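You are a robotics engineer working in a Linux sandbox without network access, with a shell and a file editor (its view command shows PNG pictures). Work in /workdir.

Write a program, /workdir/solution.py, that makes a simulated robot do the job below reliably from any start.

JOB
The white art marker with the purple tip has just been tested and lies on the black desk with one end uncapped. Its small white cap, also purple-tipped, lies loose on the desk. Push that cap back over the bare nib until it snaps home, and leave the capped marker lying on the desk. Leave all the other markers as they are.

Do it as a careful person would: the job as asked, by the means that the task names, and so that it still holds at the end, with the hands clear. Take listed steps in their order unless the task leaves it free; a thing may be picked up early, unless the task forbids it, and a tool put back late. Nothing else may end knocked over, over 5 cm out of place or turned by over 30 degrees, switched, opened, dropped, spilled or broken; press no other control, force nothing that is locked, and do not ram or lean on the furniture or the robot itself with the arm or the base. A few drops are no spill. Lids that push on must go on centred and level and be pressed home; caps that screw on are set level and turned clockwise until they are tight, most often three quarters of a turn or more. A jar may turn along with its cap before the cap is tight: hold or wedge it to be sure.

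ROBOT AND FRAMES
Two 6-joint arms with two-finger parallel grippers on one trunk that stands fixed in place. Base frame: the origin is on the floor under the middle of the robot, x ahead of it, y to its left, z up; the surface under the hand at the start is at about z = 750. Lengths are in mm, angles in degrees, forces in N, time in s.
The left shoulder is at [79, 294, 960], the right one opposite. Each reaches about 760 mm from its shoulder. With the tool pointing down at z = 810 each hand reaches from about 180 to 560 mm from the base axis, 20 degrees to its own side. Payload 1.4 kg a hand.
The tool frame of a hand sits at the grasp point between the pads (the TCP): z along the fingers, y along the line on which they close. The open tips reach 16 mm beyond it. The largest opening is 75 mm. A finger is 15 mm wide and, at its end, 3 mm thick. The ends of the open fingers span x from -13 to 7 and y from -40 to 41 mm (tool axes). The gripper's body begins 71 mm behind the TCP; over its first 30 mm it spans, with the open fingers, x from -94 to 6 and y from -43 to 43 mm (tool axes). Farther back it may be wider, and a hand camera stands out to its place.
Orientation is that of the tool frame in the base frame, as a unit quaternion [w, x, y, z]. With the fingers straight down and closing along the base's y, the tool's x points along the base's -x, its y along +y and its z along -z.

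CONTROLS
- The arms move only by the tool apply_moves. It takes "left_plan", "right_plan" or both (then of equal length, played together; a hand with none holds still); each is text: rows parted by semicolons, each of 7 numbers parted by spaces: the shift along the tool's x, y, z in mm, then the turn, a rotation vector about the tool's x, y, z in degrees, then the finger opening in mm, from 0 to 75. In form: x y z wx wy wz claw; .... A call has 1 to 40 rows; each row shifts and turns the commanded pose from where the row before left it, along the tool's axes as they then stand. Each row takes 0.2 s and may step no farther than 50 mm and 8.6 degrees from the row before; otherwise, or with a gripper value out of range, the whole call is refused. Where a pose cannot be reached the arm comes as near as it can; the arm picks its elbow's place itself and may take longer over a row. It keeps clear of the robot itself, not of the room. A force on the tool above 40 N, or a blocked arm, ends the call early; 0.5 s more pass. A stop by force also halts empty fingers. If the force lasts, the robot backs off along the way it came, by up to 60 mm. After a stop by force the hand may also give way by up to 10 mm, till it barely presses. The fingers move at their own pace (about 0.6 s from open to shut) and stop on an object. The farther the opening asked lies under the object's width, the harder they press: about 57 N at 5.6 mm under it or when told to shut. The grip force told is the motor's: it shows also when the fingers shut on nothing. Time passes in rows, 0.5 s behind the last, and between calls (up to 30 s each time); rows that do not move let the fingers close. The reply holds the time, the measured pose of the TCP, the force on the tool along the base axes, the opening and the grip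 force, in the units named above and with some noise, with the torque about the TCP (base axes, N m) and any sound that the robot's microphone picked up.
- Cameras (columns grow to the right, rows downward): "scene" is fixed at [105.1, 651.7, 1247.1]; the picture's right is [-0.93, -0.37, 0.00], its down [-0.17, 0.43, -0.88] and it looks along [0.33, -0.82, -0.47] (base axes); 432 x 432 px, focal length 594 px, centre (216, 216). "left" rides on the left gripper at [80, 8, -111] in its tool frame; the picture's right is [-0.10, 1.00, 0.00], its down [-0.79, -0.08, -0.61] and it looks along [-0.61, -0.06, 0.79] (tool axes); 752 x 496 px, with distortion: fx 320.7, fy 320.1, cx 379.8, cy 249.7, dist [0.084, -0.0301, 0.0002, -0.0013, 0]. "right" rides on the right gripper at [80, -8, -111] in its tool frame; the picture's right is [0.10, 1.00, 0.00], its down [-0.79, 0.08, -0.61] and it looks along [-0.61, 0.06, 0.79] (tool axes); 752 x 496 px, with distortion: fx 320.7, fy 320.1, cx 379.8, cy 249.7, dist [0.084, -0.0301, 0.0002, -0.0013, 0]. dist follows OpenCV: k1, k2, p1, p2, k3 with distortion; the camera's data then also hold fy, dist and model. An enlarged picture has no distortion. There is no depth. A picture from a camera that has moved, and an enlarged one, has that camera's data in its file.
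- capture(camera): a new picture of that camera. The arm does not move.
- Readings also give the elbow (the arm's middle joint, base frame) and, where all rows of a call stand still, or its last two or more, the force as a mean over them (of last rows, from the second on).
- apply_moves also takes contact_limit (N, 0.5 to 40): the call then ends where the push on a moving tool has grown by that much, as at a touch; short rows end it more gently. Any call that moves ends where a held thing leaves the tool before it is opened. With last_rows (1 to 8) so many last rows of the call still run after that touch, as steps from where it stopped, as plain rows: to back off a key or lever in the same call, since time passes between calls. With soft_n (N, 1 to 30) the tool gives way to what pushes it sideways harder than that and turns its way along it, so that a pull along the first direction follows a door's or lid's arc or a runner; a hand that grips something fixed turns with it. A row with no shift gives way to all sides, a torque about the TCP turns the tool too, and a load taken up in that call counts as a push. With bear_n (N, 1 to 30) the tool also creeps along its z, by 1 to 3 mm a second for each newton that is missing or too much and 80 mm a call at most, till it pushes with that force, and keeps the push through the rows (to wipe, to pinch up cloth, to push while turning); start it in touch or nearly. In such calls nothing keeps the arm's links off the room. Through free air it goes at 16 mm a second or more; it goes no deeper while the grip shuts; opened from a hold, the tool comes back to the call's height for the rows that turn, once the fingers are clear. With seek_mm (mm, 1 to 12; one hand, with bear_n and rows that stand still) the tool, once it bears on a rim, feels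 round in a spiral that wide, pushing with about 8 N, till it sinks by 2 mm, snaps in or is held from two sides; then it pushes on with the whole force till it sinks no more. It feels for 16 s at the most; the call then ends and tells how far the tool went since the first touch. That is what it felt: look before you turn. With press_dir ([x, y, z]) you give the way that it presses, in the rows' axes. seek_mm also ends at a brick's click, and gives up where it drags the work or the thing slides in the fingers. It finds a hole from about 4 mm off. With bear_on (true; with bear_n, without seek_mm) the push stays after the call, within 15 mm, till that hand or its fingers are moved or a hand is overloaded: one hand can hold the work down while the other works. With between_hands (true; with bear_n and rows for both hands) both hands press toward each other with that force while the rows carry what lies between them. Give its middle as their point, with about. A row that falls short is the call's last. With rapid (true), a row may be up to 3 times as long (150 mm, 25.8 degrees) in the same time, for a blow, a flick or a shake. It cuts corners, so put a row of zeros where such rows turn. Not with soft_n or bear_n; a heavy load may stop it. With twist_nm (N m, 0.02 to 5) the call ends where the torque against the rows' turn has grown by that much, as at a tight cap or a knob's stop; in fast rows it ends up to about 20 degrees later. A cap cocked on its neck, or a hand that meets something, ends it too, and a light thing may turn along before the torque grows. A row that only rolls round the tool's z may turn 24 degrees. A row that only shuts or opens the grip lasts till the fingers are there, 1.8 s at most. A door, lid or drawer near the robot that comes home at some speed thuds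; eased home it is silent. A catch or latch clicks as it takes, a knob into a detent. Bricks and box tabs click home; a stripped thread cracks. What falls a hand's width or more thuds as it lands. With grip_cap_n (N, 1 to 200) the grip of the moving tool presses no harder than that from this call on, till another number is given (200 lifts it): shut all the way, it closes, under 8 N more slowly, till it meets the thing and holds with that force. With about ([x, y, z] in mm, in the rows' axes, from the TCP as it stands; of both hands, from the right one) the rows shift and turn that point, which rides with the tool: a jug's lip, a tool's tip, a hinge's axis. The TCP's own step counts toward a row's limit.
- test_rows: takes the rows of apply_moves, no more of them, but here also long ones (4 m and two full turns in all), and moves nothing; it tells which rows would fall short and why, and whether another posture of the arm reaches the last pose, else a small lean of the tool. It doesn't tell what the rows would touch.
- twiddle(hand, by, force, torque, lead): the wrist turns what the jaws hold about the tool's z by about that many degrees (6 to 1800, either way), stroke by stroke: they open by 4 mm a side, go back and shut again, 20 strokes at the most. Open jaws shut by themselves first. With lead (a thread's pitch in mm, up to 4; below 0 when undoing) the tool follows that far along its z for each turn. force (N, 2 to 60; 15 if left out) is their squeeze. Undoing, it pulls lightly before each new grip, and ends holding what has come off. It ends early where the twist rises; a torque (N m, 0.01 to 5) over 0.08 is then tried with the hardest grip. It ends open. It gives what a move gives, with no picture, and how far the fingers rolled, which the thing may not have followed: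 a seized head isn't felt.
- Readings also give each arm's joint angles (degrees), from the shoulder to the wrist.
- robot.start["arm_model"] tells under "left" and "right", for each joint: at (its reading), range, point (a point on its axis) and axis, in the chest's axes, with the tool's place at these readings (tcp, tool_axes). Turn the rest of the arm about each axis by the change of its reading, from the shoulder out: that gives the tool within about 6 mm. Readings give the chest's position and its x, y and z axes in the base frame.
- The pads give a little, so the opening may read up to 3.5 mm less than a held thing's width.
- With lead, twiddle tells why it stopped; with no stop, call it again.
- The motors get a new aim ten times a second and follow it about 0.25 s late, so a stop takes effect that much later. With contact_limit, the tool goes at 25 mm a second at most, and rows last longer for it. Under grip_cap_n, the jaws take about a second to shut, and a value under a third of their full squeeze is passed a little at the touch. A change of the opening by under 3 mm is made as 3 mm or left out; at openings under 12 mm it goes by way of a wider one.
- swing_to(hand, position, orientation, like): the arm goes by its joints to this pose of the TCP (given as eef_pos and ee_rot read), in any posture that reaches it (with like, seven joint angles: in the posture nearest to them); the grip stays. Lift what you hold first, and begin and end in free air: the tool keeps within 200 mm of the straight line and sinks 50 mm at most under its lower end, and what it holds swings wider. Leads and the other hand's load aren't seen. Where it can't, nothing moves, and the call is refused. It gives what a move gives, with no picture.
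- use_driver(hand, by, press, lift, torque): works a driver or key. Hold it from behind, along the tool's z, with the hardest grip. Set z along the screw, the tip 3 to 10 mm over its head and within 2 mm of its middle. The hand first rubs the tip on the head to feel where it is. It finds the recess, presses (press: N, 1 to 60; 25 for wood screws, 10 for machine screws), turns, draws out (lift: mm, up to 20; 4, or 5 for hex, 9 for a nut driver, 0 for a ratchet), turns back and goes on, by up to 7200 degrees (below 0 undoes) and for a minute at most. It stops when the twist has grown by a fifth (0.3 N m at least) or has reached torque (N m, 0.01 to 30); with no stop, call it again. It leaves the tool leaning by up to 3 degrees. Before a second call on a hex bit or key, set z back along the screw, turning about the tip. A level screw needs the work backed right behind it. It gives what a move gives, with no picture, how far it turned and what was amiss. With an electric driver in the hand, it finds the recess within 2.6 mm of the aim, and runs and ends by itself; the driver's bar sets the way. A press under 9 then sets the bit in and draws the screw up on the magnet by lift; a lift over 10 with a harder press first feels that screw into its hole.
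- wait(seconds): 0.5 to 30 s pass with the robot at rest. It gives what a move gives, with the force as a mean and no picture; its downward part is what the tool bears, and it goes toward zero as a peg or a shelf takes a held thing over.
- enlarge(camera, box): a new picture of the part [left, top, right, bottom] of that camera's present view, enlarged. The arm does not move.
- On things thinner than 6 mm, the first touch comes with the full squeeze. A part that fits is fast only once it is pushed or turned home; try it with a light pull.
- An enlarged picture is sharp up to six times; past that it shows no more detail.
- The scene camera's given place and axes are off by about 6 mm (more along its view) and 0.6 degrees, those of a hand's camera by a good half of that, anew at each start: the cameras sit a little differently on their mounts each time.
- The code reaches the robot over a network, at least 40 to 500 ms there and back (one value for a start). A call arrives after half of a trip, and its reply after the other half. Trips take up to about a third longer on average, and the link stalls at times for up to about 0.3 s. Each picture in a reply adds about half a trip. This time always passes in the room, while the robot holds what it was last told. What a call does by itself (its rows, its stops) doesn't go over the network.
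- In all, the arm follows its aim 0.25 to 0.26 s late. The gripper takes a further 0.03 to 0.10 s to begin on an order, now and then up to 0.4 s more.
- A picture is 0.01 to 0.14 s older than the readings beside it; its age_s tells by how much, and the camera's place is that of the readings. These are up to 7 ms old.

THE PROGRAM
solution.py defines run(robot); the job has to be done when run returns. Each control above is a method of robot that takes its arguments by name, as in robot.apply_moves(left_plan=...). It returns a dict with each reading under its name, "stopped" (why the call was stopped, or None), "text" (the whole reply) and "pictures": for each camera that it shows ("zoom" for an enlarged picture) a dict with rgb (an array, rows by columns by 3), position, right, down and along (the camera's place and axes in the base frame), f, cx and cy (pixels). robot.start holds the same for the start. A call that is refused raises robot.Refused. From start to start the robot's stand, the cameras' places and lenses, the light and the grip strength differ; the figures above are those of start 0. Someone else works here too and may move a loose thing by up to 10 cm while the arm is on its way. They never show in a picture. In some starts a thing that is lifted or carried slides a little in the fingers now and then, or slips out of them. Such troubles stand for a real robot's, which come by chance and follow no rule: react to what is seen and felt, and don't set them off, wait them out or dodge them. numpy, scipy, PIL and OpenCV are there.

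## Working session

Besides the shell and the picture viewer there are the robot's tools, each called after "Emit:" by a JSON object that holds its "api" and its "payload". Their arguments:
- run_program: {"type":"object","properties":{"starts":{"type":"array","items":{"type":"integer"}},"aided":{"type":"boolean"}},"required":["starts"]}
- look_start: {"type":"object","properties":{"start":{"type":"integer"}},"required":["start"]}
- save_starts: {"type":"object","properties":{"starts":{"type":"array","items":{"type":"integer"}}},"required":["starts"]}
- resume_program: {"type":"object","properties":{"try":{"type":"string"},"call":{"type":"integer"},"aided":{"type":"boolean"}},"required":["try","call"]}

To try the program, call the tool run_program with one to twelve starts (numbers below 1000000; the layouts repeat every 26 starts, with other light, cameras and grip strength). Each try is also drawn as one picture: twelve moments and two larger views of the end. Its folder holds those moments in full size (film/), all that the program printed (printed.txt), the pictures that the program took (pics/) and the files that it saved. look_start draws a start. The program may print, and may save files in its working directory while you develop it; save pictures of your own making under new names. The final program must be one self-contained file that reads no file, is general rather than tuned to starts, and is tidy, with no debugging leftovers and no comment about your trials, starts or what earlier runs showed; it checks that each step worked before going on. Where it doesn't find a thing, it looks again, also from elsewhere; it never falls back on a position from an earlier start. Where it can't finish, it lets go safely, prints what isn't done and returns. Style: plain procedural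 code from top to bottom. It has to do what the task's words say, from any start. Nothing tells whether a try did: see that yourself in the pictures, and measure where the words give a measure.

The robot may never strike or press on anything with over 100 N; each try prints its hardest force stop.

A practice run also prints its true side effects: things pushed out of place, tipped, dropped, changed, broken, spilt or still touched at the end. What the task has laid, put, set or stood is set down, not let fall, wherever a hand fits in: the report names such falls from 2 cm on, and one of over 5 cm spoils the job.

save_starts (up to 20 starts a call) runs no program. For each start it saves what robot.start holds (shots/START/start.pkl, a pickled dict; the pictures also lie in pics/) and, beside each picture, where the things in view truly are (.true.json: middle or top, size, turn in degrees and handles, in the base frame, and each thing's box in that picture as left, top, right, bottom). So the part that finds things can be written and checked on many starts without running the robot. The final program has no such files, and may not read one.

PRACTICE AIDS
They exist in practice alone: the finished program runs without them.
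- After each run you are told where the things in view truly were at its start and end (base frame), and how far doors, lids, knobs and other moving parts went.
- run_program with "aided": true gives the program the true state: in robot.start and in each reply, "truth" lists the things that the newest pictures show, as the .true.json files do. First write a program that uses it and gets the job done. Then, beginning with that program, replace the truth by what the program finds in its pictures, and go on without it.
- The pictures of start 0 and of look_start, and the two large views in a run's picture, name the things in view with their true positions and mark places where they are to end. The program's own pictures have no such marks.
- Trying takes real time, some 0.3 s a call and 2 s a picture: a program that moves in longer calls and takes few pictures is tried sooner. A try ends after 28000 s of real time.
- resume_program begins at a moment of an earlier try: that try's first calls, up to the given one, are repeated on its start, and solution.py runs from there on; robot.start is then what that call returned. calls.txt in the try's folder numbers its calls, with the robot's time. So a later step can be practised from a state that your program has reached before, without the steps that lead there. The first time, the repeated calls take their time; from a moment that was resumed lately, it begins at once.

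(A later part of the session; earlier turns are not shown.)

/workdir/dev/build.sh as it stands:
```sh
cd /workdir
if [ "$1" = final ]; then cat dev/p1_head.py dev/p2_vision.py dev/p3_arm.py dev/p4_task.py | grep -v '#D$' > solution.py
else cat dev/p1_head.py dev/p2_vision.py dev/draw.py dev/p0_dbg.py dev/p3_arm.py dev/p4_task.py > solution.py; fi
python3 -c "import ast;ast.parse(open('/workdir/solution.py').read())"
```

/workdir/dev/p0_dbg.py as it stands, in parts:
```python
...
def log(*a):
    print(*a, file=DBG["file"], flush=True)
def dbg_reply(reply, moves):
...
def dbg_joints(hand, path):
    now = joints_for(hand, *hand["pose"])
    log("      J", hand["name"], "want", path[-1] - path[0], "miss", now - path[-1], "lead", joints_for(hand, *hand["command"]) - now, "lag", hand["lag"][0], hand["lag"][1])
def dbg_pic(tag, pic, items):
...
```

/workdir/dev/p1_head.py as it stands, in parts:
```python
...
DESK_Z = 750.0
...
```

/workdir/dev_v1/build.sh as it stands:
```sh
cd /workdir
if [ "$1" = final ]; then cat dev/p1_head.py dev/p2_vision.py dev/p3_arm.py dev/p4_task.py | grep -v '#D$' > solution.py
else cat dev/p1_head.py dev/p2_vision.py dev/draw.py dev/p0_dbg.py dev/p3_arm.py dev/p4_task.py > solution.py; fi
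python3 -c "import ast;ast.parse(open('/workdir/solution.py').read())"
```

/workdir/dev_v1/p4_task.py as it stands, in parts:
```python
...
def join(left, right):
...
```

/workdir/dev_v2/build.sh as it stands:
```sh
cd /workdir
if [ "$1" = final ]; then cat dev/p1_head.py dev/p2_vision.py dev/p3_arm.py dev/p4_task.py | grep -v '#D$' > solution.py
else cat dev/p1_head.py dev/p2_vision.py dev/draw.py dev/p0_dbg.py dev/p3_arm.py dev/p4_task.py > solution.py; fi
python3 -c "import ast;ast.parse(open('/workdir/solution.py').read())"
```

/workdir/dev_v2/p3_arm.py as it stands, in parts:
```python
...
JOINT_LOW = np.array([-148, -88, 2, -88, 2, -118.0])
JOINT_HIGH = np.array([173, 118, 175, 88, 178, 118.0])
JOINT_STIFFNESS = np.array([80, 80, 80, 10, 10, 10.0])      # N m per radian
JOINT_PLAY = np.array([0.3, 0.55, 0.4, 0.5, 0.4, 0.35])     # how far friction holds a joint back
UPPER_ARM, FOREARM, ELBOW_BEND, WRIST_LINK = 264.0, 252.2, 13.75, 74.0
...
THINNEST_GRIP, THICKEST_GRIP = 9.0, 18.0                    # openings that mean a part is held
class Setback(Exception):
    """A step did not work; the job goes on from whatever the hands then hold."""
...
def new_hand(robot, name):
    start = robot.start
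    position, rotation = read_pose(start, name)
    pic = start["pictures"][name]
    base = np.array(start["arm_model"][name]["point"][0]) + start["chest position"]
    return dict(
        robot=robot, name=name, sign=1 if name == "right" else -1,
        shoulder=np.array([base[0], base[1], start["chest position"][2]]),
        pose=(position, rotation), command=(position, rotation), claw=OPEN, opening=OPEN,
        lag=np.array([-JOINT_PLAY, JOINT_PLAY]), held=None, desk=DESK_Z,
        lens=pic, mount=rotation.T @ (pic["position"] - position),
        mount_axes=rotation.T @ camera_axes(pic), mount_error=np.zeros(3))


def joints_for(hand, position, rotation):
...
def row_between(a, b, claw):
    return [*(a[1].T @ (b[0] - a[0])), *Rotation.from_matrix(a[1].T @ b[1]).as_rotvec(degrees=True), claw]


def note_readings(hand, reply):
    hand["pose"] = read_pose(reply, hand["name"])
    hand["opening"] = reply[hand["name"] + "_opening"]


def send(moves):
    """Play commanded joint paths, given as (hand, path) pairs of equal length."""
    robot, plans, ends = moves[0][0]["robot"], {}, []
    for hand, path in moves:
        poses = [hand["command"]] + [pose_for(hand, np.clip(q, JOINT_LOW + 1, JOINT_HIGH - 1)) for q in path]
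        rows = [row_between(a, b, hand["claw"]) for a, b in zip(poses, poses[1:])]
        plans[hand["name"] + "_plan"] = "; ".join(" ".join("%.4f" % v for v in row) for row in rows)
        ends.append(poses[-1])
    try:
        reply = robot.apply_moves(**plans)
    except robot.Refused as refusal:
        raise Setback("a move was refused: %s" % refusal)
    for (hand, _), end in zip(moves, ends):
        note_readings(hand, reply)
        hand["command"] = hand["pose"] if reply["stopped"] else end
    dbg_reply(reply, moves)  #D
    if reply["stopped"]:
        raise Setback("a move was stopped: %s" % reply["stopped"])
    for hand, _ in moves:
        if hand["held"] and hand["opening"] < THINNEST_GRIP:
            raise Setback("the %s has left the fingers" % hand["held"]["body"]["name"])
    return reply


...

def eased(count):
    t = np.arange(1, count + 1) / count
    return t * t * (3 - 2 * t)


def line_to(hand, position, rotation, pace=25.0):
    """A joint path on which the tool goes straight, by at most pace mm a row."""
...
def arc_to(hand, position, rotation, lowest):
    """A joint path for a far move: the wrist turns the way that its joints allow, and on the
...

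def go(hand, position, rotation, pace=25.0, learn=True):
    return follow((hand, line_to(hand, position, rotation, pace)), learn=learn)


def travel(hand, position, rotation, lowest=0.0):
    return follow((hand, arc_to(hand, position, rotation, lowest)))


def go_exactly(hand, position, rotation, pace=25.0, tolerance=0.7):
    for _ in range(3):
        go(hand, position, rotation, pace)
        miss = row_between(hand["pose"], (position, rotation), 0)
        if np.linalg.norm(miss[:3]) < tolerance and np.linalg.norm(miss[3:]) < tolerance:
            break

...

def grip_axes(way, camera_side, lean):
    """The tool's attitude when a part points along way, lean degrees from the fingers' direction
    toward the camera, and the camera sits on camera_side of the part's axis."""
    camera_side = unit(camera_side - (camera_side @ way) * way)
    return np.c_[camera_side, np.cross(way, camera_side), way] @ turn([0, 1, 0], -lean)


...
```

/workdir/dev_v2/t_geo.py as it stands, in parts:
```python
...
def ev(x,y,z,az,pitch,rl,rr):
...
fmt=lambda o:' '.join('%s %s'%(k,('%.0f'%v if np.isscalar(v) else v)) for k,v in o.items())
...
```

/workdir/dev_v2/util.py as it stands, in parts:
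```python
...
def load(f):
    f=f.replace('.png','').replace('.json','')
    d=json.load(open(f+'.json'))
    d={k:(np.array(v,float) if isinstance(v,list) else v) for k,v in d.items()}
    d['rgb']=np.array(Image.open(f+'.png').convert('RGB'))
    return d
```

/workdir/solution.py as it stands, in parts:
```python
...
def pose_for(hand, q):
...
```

```bash
cd /workdir && bash dev/build.sh && python3 - <<'EOF'
import pickle,numpy as np,sys,os
os.chdir('/tmp')
np.set_printoptions(precision=2,suppress=True,linewidth=200)
for s in (4,5):
    o=pickle.load(open(f'/workdir/runs/009_start{s}/out.pkl','rb'))
    r=np.array(o['ramp'])
    if s==4:
        for a in r[::2]: print(a[0]-r[0,0], a[1]-r[0,0], a[0]-a[1])
    os.system(f"grep '^mid' /workdir/runs/009_start{s}/log.txt")
    for m in 'ABCD':
        a=np.array(o[m]); e=a[:,3]-a[:,1]; sg=np.sign(a[:,1]-a[:,0])
        P=np.array([np.array(l.split('[')[1].split(']')[0].split(),float) for l in open(f'/workdir/runs/009_start{s}/log.txt') if l.startswith(m+' ')])
        print(m,'mean',e.mean(0),'sd',e.std(0),'along',(e*sg).mean(0),'pos mean',P.mean(0),'sd',P.std(0),'max %.1f'%np.linalg.norm(P,axis=1).max())
EOF
```

```text
mid [ 0.11 -0.2  -0.16  0.19  0.08  0.02] half [0.16 0.84 0.13 0.1  0.42 0.22]
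mid [-0.02 -0.01 -0.25 -0.07  0.   -0.13] half [0.19 0.77 0.09 0.21 0.33 0.34]
[0. 0. 0. 0. 0. 0.] [-0.18 -0.69  0.42  0.09  0.22 -0.14] [ 0.18  0.69 -0.42 -0.09 -0.22  0.14]
[0.3 0.3 0.3 0.3 0.3 0.3] [ 0.26 -0.5   0.48 -0.03  0.15  0.41] [ 0.04  0.8  -0.18  0.33  0.15 -0.11]
[0.6 0.6 0.6 0.6 0.6 0.6] [ 0.45 -0.08  0.69  0.1   0.22  0.47] [ 0.15  0.68 -0.09  0.5   0.38  0.13]
[0.9 0.9 0.9 0.9 0.9 0.9] [0.63 0.22 0.82 0.63 0.49 0.73] [0.27 0.68 0.08 0.27 0.41 0.17]
[1.2 1.2 1.2 1.2 1.2 1.2] [1.04 0.49 0.95 1.1  0.88 1.32] [ 0.16  0.71  0.25  0.1   0.32 -0.12]
[1.2 1.2 1.2 1.2 1.2 1.2] [1.16 0.69 1.07 1.7  1.19 1.28] [ 0.04  0.51  0.13 -0.5   0.01 -0.08]
[0.9 0.9 0.9 0.9 0.9 0.9] [0.93 0.71 0.96 1.05 1.11 1.16] [-0.03  0.19 -0.06 -0.15 -0.21 -0.26]
[0.6 0.6 0.6 0.6 0.6 0.6] [0.88 0.72 0.46 0.87 0.92 0.85] [-0.28 -0.12  0.14 -0.27 -0.32 -0.25]
[0.3 0.3 0.3 0.3 0.3 0.3] [0.49 0.71 0.24 0.62 0.72 0.4 ] [-0.19 -0.41  0.06 -0.32 -0.42 -0.1 ]
[0. 0. 0. 0. 0. 0.] [0.29 0.7  0.22 0.06 0.42 0.2 ] [-0.29 -0.7  -0.22 -0.06 -0.42 -0.2 ]
[-0.3 -0.3 -0.3 -0.3 -0.3 -0.3] [-0.12  0.56  0.19  0.    0.01  0.11] [-0.18 -0.86 -0.49 -0.3  -0.31 -0.41]
[-0.6 -0.6 -0.6 -0.6 -0.6 -0.6] [-0.51  0.11  0.   -0.66 -0.34 -0.12] [-0.09 -0.71 -0.6   0.06 -0.26 -0.48]
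[-0.9 -0.9 -0.9 -0.9 -0.9 -0.9] [-0.7  -0.1  -0.88 -0.45 -0.74 -0.62] [-0.2  -0.8  -0.02 -0.45 -0.16 -0.28]
[-1.2 -1.2 -1.2 -1.2 -1.2 -1.2] [-1.08 -0.28 -0.81 -1.2  -0.67 -0.61] [-0.12 -0.92 -0.39 -0.   -0.53 -0.59]
[-1.5 -1.5 -1.5 -1.5 -1.5 -1.5] [-1.49 -0.43 -1.33 -1.34 -1.22 -1.4 ] [-0.01 -1.07 -0.17 -0.16 -0.28 -0.1 ]
[-1.5 -1.5 -1.5 -1.5 -1.5 -1.5] [-1.58 -0.71 -1.39 -1.83 -1.39 -1.36] [ 0.08 -0.79 -0.11  0.33 -0.11 -0.14]
[-1.2 -1.2 -1.2 -1.2 -1.2 -1.2] [-1.29 -0.78 -1.11 -1.6  -1.23 -1.4 ] [ 0.09 -0.42 -0.09  0.4   0.03  0.2 ]
[-0.9 -0.9 -0.9 -0.9 -0.9 -0.9] [-1.18 -0.76 -0.91 -1.07 -1.23 -0.69] [ 0.28 -0.14  0.01  0.17  0.33 -0.21]
[-0.6 -0.6 -0.6 -0.6 -0.6 -0.6] [-0.9  -0.72 -0.91 -0.23 -1.17 -0.92] [ 0.3   0.12  0.31 -0.37  0.57  0.32]
[-0.3 -0.3 -0.3 -0.3 -0.3 -0.3] [-0.47 -0.59 -0.8  -0.5  -0.65 -0.19] [ 0.17  0.29  0.5   0.2   0.35 -0.11]
[0. 0. 0. 0. 0. 0.] [-0.19 -0.67 -0.19  0.07 -0.19  0.09] [ 0.19  0.67  0.19 -0.07  0.19 -0.09]
[0.3 0.3 0.3 0.3 0.3 0.3] [-0.03 -0.48  0.22  0.24 -0.14  0.13] [0.33 0.78 0.08 0.06 0.44 0.17]
[0.6 0.6 0.6 0.6 0.6 0.6] [ 0.33 -0.13  0.6   0.37  0.26  0.28] [ 0.27  0.73 -0.    0.23  0.34  0.32]
[0.9 0.9 0.9 0.9 0.9 0.9] [0.64 0.15 1.06 0.45 0.5  0.74] [ 0.26  0.75 -0.16  0.45  0.4   0.16]
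A mean [ 0.01 -0.02 -0.31  0.37  0.1   0.06] sd [0.1  0.14 0.33 0.37 0.18 0.17] along [ 0.03 -0.01 -0.37 -0.39  0.12  0.04] pos mean [0.9  0.61 0.76] sd [1.13 0.98 1.39] max 3.7
B mean [ 0.02 -0.2   0.08  0.11  0.06  0.03] sd [0.09 0.13 0.29 0.3  0.16 0.18] along [-0.02  0.01 -0.23 -0.12 -0.01  0.02] pos mean [-0.21 -0.05  0.9 ] sd [1.04 0.92 1.34] max 4.2
C mean [ 0.1  -0.26  0.3  -0.01  0.06  0.07] sd [0.09 0.16 0.2  0.24 0.12 0.15] along [-0.03 -0.13 -0.11 -0.02  0.03  0.06] pos mean [-1.42 -0.12  0.59] sd [0.59 0.79 1.29] max 4.0
D mean [ 0.06 -0.21  0.25 -0.01  0.12  0.03] sd [0.06 0.14 0.29 0.3  0.15 0.19] along [-0.01  0.01 -0.17 -0.04 -0.    0.12] pos mean [-0.85 -0.29  0.33] sd [0.99 1.   1.65] max 3.6
A mean [-0.    0.06 -0.09 -0.   -0.03 -0.07] sd [0.11 0.21 0.31 0.27 0.14 0.12] along [ 0.03 -0.05 -0.25 -0.16  0.02 -0.01] pos mean [0.23 0.23 0.01] sd [1.33 1.08 1.54] max 3.7
B mean [ 0.02  0.02 -0.05 -0.06  0.03 -0.06] sd [0.1  0.16 0.45 0.46 0.2  0.16] along [ 0.02 -0.03 -0.37 -0.14 -0.07  0.03] pos mean [0.23 0.29 0.15] sd [1.41 1.16 1.37] max 4.3
C mean [ 0.08  0.04  0.18 -0.48  0.16 -0.08] sd [0.08 0.17 0.18 0.25 0.13 0.14] along [-0.01 -0.02 -0.09  0.04 -0.01 -0.02] pos mean [-0.21  0.35 -0.35] sd [0.76 0.68 1.29] max 3.1
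D mean [ 0.02 -0.01  0.06 -0.19  0.17 -0.1 ] sd [0.1  0.18 0.34 0.27 0.2  0.13] along [ 0.03  0.02 -0.29 -0.15 -0.09  0.02] pos mean [ 0.3   0.05 -0.1 ] sd [0.99 1.17 1.69] max 4.3
```

```bash
cd /workdir && head -c 1200 runs/009_start4/calls.txt; echo; python3 - <<'EOF'
import pickle,numpy as np,sys,os
sys.path.insert(0,'/workdir'); os.chdir('/tmp')
from solution import *
o=pickle.load(open('/workdir/runs/009_start4/out.pkl','rb'))
r=np.array(o['ramp'])
R=dict(sign=1,shoulder=np.array([59.,-294,960]))
print(r[0,0])
for a in r[:40]:
    p0,r0=pose_for(R,a[0]); p1,r1=pose_for(R,a[1])
    print('%.2f'%(a[0]-r[0,0])[0], a[1]-r[0,0], 'q3+q4 %.2f'%((a[1]-r[0,0])[2:4].sum()), p1-p0, Rotation.from_matrix(r1@r0.T).as_rotvec(degrees=True))
EOF
```

```text
1 2.8 s apply_moves
2 9.8 s apply_moves
3 10.9 s apply_moves
4 11.7 s apply_moves
5 12.6 s apply_moves
6 13.4 s apply_moves
7 14.2 s apply_moves
8 15.1 s apply_moves
9 15.9 s apply_moves
10 16.7 s apply_moves
11 17.6 s apply_moves
12 18.4 s apply_moves
13 19.2 s apply_moves
14 20.3 s apply_moves
15 21.1 s apply_moves
16 21.9 s apply_moves
17 22.8 s apply_moves
18 23.6 s apply_moves
19 24.5 s apply_moves
20 25.3 s apply_moves
21 26.1 s apply_moves
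22 27.0 s apply_moves
23 27.8 s apply_moves
24 28.8 s apply_moves
25 29.7 s apply_moves
26 30.5 s apply_moves
27 31.4 s apply_moves
28 32.2 s apply_moves
29 33.1 s apply_moves
30 33.9 s apply_moves
31 34.7 s apply_moves
32 35.6 s apply_moves
33 36.4 s apply_moves
34 37.2 s apply_moves
35 38.1 s apply_moves
36 38.9 s apply_moves
37 39.8 s apply_moves
38 40.6 s apply_moves
39 41.4 s apply_moves
40 42.2 s apply_moves
41 43.1 s apply_moves
42 43.9 s apply_moves
43 44.8 s apply_moves
44 45.6 s apply_moves
45 46.4 s apply_moves
46 47.4 s apply_moves
47 48.2 s apply_moves
48 49.0 s apply_moves
49 49.9 s apply_moves
50 50.7 s apply_moves
51 51.5 s apply_moves
52 52.4 s apply_moves
53 53.2 s apply_moves
54 54.1 s apply_moves
55 55.0 s apply_moves
5
[ 37.1   42.85 106.05 -16.6   55.93  86.31]
0.00 [-0.18 -0.69  0.42  0.09  0.22 -0.14] q3+q4 0.52 [ 0.88 -1.88  2.95] [-0.04 -0.34 -0.26]
0.15 [-0.05 -0.57  0.35  0.23  0.12  0.1 ] q3+q4 0.58 [ 1.47 -1.04  4.96] [ 0.28 -0.38 -0.15]
0.30 [ 0.26 -0.5   0.48 -0.03  0.15  0.41] q3+q4 0.45 [1.08 0.72 6.96] [ 0.67 -0.61  0.  ]
0.45 [ 0.32 -0.29  0.69  0.33  0.22  0.34] q3+q4 1.02 [ 0.7  -0.3   5.66] [ 0.49 -0.49  0.11]
0.60 [ 0.45 -0.08  0.69  0.1   0.22  0.47] q3+q4 0.79 [1.73 0.59 7.05] [ 0.86 -0.81  0.2 ]
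0.75 [0.57 0.   0.76 0.46 0.42 0.65] q3+q4 1.22 [2.17 0.5  7.43] [ 0.79 -0.75  0.12]
0.90 [0.63 0.22 0.82 0.63 0.49 0.73] q3+q4 1.45 [2.92 0.24 7.41] [ 0.84 -0.78  0.12]
1.05 [0.62 0.47 0.78 1.08 0.36 0.75] q3+q4 1.86 [ 3.38 -0.41  7.18] [ 0.85 -0.58  0.24]
1.20 [1.04 0.49 0.95 1.1  0.88 1.32] q3+q4 2.05 [2.94 1.35 8.14] [ 0.85 -0.6  -0.01]
1.35 [1.21 0.7  1.06 1.57 1.14 1.27] q3+q4 2.63 [2.52 0.94 6.79] [ 0.55 -0.53  0.06]
1.20 [1.16 0.69 1.07 1.7  1.19 1.28] q3+q4 2.77 [0.84 0.25 3.94] [ 0.1  -0.05 -0.08]
1.05 [0.92 0.73 0.99 1.15 1.1  1.23] q3+q4 2.14 [ 1.78 -0.21  2.78] [ 0.17 -0.1  -0.27]
0.90 [0.93 0.71 0.96 1.05 1.11 1.16] q3+q4 2.01 [ 0.22 -0.06  0.71] [-0.1   0.13 -0.28]
0.75 [0.94 0.69 0.48 0.99 1.01 1.09] q3+q4 1.47 [0.27 1.7  1.23] [-0.04  0.08 -0.19]
0.60 [0.88 0.72 0.46 0.87 0.92 0.85] q3+q4 1.33 [-1.17  1.39 -1.25] [-0.3   0.26 -0.1 ]
0.45 [0.68 0.73 0.27 1.08 0.98 0.87] q3+q4 1.35 [-1.    0.5  -3.44] [-0.67  0.68 -0.39]
0.30 [0.49 0.71 0.24 0.62 0.72 0.4 ] q3+q4 0.86 [-1.32  0.12 -4.54] [-0.62  0.43 -0.17]
0.15 [0.37 0.63 0.25 0.54 0.46 0.2 ] q3+q4 0.78 [-2.73 -0.34 -6.04] [-0.75  0.68 -0.03]
0.00 [0.29 0.7  0.22 0.06 0.42 0.2 ] q3+q4 0.28 [-3.12 -0.18 -7.85] [-0.79  0.77 -0.14]
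-0.15 [ 0.07  0.62  0.25 -0.02  0.36  0.22] q3+q4 0.23 [-3.31 -1.31 -9.67] [-1.    1.13 -0.37]
-0.30 [-0.12  0.56  0.19  0.    0.01  0.11] q3+q4 0.20 [ -4.39  -2.01 -11.1 ] [-1.1   1.53 -0.27]
-0.45 [-0.21  0.12 -0.09 -0.09  0.   -0.11] q3+q4 -0.19 [-3.45 -1.   -8.23] [-0.95  1.13 -0.29]
-0.60 [-0.51  0.11  0.   -0.66 -0.34 -0.12] q3+q4 -0.66 [-3.31 -2.07 -9.46] [-0.8   1.3  -0.37]
-0.75 [-0.56  0.01 -0.31 -0.73 -0.37 -0.31] q3+q4 -1.05 [-3.25 -1.12 -9.41] [-0.85  1.2  -0.33]
-0.90 [-0.7  -0.1  -0.88 -0.45 -0.74 -0.62] q3+q4 -1.32 [-2.99 -0.26 -8.26] [-0.79  1.2  -0.07]
-1.05 [-0.87 -0.26 -0.94 -0.89 -0.76 -0.71] q3+q4 -1.83 [-2.31 -0.28 -8.11] [-0.72  1.03 -0.21]
-1.20 [-1.08 -0.28 -0.81 -1.2  -0.67 -0.61] q3+q4 -2.00 [ -2.22  -1.48 -10.68] [-0.94  1.37 -0.59]
-1.35 [-1.29 -0.37 -0.91 -1.33 -0.93 -1.19] q3+q4 -2.24 [ -2.51  -2.06 -11.64] [-1.03  1.15 -0.34]
-1.50 [-1.49 -0.43 -1.33 -1.34 -1.22 -1.4 ] q3+q4 -2.67 [ -1.7   -1.73 -11.12] [-0.94  1.12 -0.25]
-1.65 [-1.57 -0.61 -1.38 -2.1  -1.33 -1.32] q3+q4 -3.48 [-1.28 -0.78 -9.79] [-0.6   0.86 -0.34]
-1.50 [-1.58 -0.71 -1.39 -1.83 -1.39 -1.36] q3+q4 -3.22 [-0.   -1.13 -6.82] [-0.36  0.54 -0.24]
-1.35 [-1.49 -0.69 -1.4  -1.66 -1.37 -1.39] q3+q4 -3.05 [ 0.79 -0.96 -4.74] [-0.18  0.22 -0.11]
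-1.20 [-1.29 -0.78 -1.11 -1.6  -1.23 -1.4 ] q3+q4 -2.71 [ 0.28 -0.78 -3.28] [-0.08 -0.07  0.03]
-1.05 [-1.28 -0.7  -1.07 -1.2  -1.27 -1.35] q3+q4 -2.28 [ 0.89 -1.48 -2.41] [-0.04 -0.03  0.09]
-0.90 [-1.18 -0.76 -0.91 -1.07 -1.23 -0.69] q3+q4 -1.99 [ 1.41 -1.36 -0.16] [ 0.23  0.27 -0.14]
-0.75 [-0.96 -0.7  -0.99 -0.8  -1.24 -0.75] q3+q4 -1.79 [ 1.25 -0.22  1.79] [ 0.4  -0.01  0.17]
-0.60 [-0.9  -0.72 -0.91 -0.23 -1.17 -0.92] q3+q4 -1.13 [ 1.39 -0.97  2.54] [ 0.28 -0.09  0.3 ]
-0.45 [-0.55 -0.68 -0.8  -0.71 -0.56 -0.33] q3+q4 -1.52 [2.75 1.2  4.87] [ 0.58 -0.54 -0.08]
-0.30 [-0.47 -0.59 -0.8  -0.5  -0.65 -0.19] q3+q4 -1.30 [3.21 1.39 6.4 ] [ 0.8  -0.56  0.04]
-0.15 [-0.35 -0.62 -0.75  0.09 -0.54 -0.3 ] q3+q4 -0.66 [3.19 1.09 7.33] [ 0.68 -0.63  0.18]
```

```bash
cd /workdir && python3 - <<'EOF'
p='dev/p3_arm.py'; s=open(p).read()
s=s.replace('''JOINT_PLAY = np.array([0.3, 0.55, 0.4, 0.5, 0.4, 0.35])     # how far friction holds a joint back''','''JOINT_PLAY = np.array([0.2, 0.72, 0.4, 0.33, 0.3, 0.27])    # how far friction holds a joint back''')
s=s.replace('''        lag=np.array([-JOINT_PLAY, JOINT_PLAY]), held=None, desk=DESK_Z,
''','''        sag=np.zeros(6), held=None, desk=DESK_Z,
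''')
a=s.index('def send(moves)'); b=s.index('def eased')
s=s[:a]+'''def poses_along(hand, path):
    """The commanded pose and those of a joint path, with more between where a row would be too long."""
    poses, last = [hand["command"]], joints_for(hand, *hand["command"])
    for q in np.clip(path, JOINT_LOW + 1, JOINT_HIGH - 1):
        row = row_between(poses[-1], pose_for(hand, q), 0)
        length = max(np.linalg.norm(row[:3]) / 49, np.linalg.norm(row[3:]) / 8.5)
        parts = 1 if length < 1 else 1 + int(1.5 * length)
        poses += [pose_for(hand, step) for step in np.linspace(last, q, parts + 1)[1:]]
        last = q
    return poses


def send(*moves):
    """Play commanded joint paths together, given as (hand, path) pairs."""
    robot = moves[0][0]["robot"]
    tracks = [(hand, poses_along(hand, path)) for hand, path in moves]
    count = max(len(poses) for _, poses in tracks)
    text = ""
    for first in range(0, count - 1, 40):
        plans, ends = {}, []
        for hand, poses in tracks:
            poses = (poses + poses[-1:] * (count - len(poses)))[first:first + 41]
            rows = [row_between(a, b, hand["claw"]) for a, b in zip(poses, poses[1:])]
            plans[hand["name"] + "_plan"] = "; ".join(" ".join("%.4f" % v for v in row) for row in rows)
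            ends.append(poses[-1])
        try:
            reply = robot.apply_moves(**plans)
        except robot.Refused as refusal:
            raise Setback("a move was refused: %s" % refusal)
        for (hand, _), end in zip(tracks, ends):
            note_readings(hand, reply)
            hand["command"] = hand["pose"] if reply["stopped"] else end
        dbg_reply(reply, moves)  #D
        if reply["stopped"]:
            raise Setback("a move was stopped: %s" % reply["stopped"])
        for hand, _ in tracks:
            if hand["held"] and hand["opening"] < THINNEST_GRIP:
                raise Setback("the %s has left the fingers" % hand["held"]["body"]["name"])
        text += reply["text"]
    return text


def follow(hand, path, learn=True):
    """Move along a joint path. Each joint is led by as much as it sags and friction holds it
    back, and the sag is learnt from where the joints come to rest."""
    here = joints_for(hand, *hand["pose"])
    lead = np.clip(joints_for(hand, *hand["command"]) - here, hand["sag"] - JOINT_PLAY, hand["sag"] + JOINT_PLAY)
    commands = []
    for q in path:
        moving = np.abs(q - here) > 0.05
        lead = np.where(moving, hand["sag"] + JOINT_PLAY * np.sign(q - here), lead)
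        here = np.where(moving, q, here)
        commands.append(q + lead)
    start = joints_for(hand, *hand["pose"])  #D
    send((hand, commands))
    dbg_joints(hand, [start] + path)  #D
    if learn:
        miss = np.clip(path[-1] - joints_for(hand, *hand["pose"]), -0.8, 0.8)
        hand["sag"] = np.clip(hand["sag"] + 0.55 * miss, -3, 3)


'''+s[b:]
a=s.index('def go(hand'); b=s.index('def grip_axes')
s=s[:a]+'''def go(hand, position, rotation, pace=25.0, learn=True):
    follow(hand, line_to(hand, position, rotation, pace), learn)


def travel(hand, position, rotation, lowest=0.0):
    follow(hand, arc_to(hand, position, rotation, lowest))


def set_claw(hand, claw):
    hand["claw"] = claw
    send((hand, [joints_for(hand, *hand["command"])] * 3))


'''+s[b:]
open(p,'w').write(s)
p='dev/p0_dbg.py'; s=open(p).read()
s=s.replace('''"lag", hand["lag"][0], hand["lag"][1])''','''"sag", hand["sag"])''')
open(p,'w').write(s)
EOF
cat dev/t_reach.py | head -30
cat > /tmp/g.py <<'EOF'
import sys; sys.path.insert(0,'/workdir/dev')
src=open('/workdir/dev/t_geo.py').read().split("print('now'")[0]
exec(src)
for x,y in ((390,140),(370,165),(375,115),(360,140),(400,110),(410,160),(380,190)):
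    print(x,y,fmt(ev(x,y,830,-80,24,22,-57)))
EOF
python3 /tmp/g.py
```

```text
import sys, pickle, types, os
sys.path.insert(0,'/workdir'); os.chdir('/tmp')
from solution import *
robot=types.SimpleNamespace(start=pickle.load(open('/workdir/shots/0/start.pkl','rb')))
L,R=new_hand(robot,'left'),new_hand(robot,'right')
job={"hands":(L,R),"marker":MARKER,"on desk":{}}
if __name__=="__main__":
  for h in (L,R):
    for x,y,a in SURVEY_PLACES[h['name']]:
        p,r=np.array([x,y,925.]),grip_axes(-UP,heading(a),0)
        print(h['name'],x,y,a,'room %.0f stand %.0f'%(joint_room(h,p,r),stand_clearance(p,r)))
    for x,y in SPARE_PLACES[h['name']]:
        place=np.array([x,y,757.]); inward=unit((h['shoulder']-place)*[1,1,0]); axis=np.cross(inward,UP)*h['sign']
        for body,gr in ((MARKER,MARKER_JOIN_GRIPS),(CAP,CAP_JOIN_GRIPS)):
            f=dict(point=place+axis*body['length']/2,axis=axis)
            print('  spare',x,y,body['name'],[ (g['name'],choose_grip(job,g,body,f,gr+carrying_grips(body))) for g in (L,R)])
  print('marker map: J join grip by left, l other grip by left, r right only, . none')
  for az in (0,):
    for x in range(230,520,25):
        row=''
        for y in range(-40,300,20):
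            f=dict(point=np.array([x,y,757.])+heading(az)*71,axis=heading(az))
            g=choose_grip(job,L,MARKER,f,MARKER_JOIN_GRIPS+carrying_grips(MARKER))
            row+= 'J' if g in sum(MARKER_JOIN_GRIPS,[]) else ('l' if g[1]==90 else 'k') if g else 'r' if choose_grip(job,R,MARKER,f,carrying_grips(MARKER)) else '.'
        print(x,row)
  print('standing cap')
  for x in range(230,520,25):
        row=''
        for y in range(-160,300,20):
            f=dict(point=np.array([x,y,750.]),axis=-UP)
390 140 jl 27 dl 15 jr 19 dr 55 st 40 mut 48 bgl [366. 126.] bgr [479. 201.]
370 165 jl 29 dl 15 jr 16 dr 55 st 20 mut 48 bgl [346. 151.] bgr [459. 226.]
375 115 jl 23 dl 15 jr 19 dr 55 st 25 mut 48 bgl [351. 101.] bgr [464. 176.]
360 140 jl 27 dl 15 jr 16 dr 55 st 10 mut 48 bgl [336. 126.] bgr [449. 201.]
400 110 jl 22 dl 15 jr 21 dr 55 st 50 mut 48 bgl [376.  96.] bgr [489. 171.]
410 160 jl 24 dl 15 jr 19 dr 55 st 57 mut 48 bgl [386. 146.] bgr [499. 221.]
380 190 jl 25 dl 15 jr 15 dr 55 st 30 mut 48 bgl [356. 176.] bgr [469. 251.]
```

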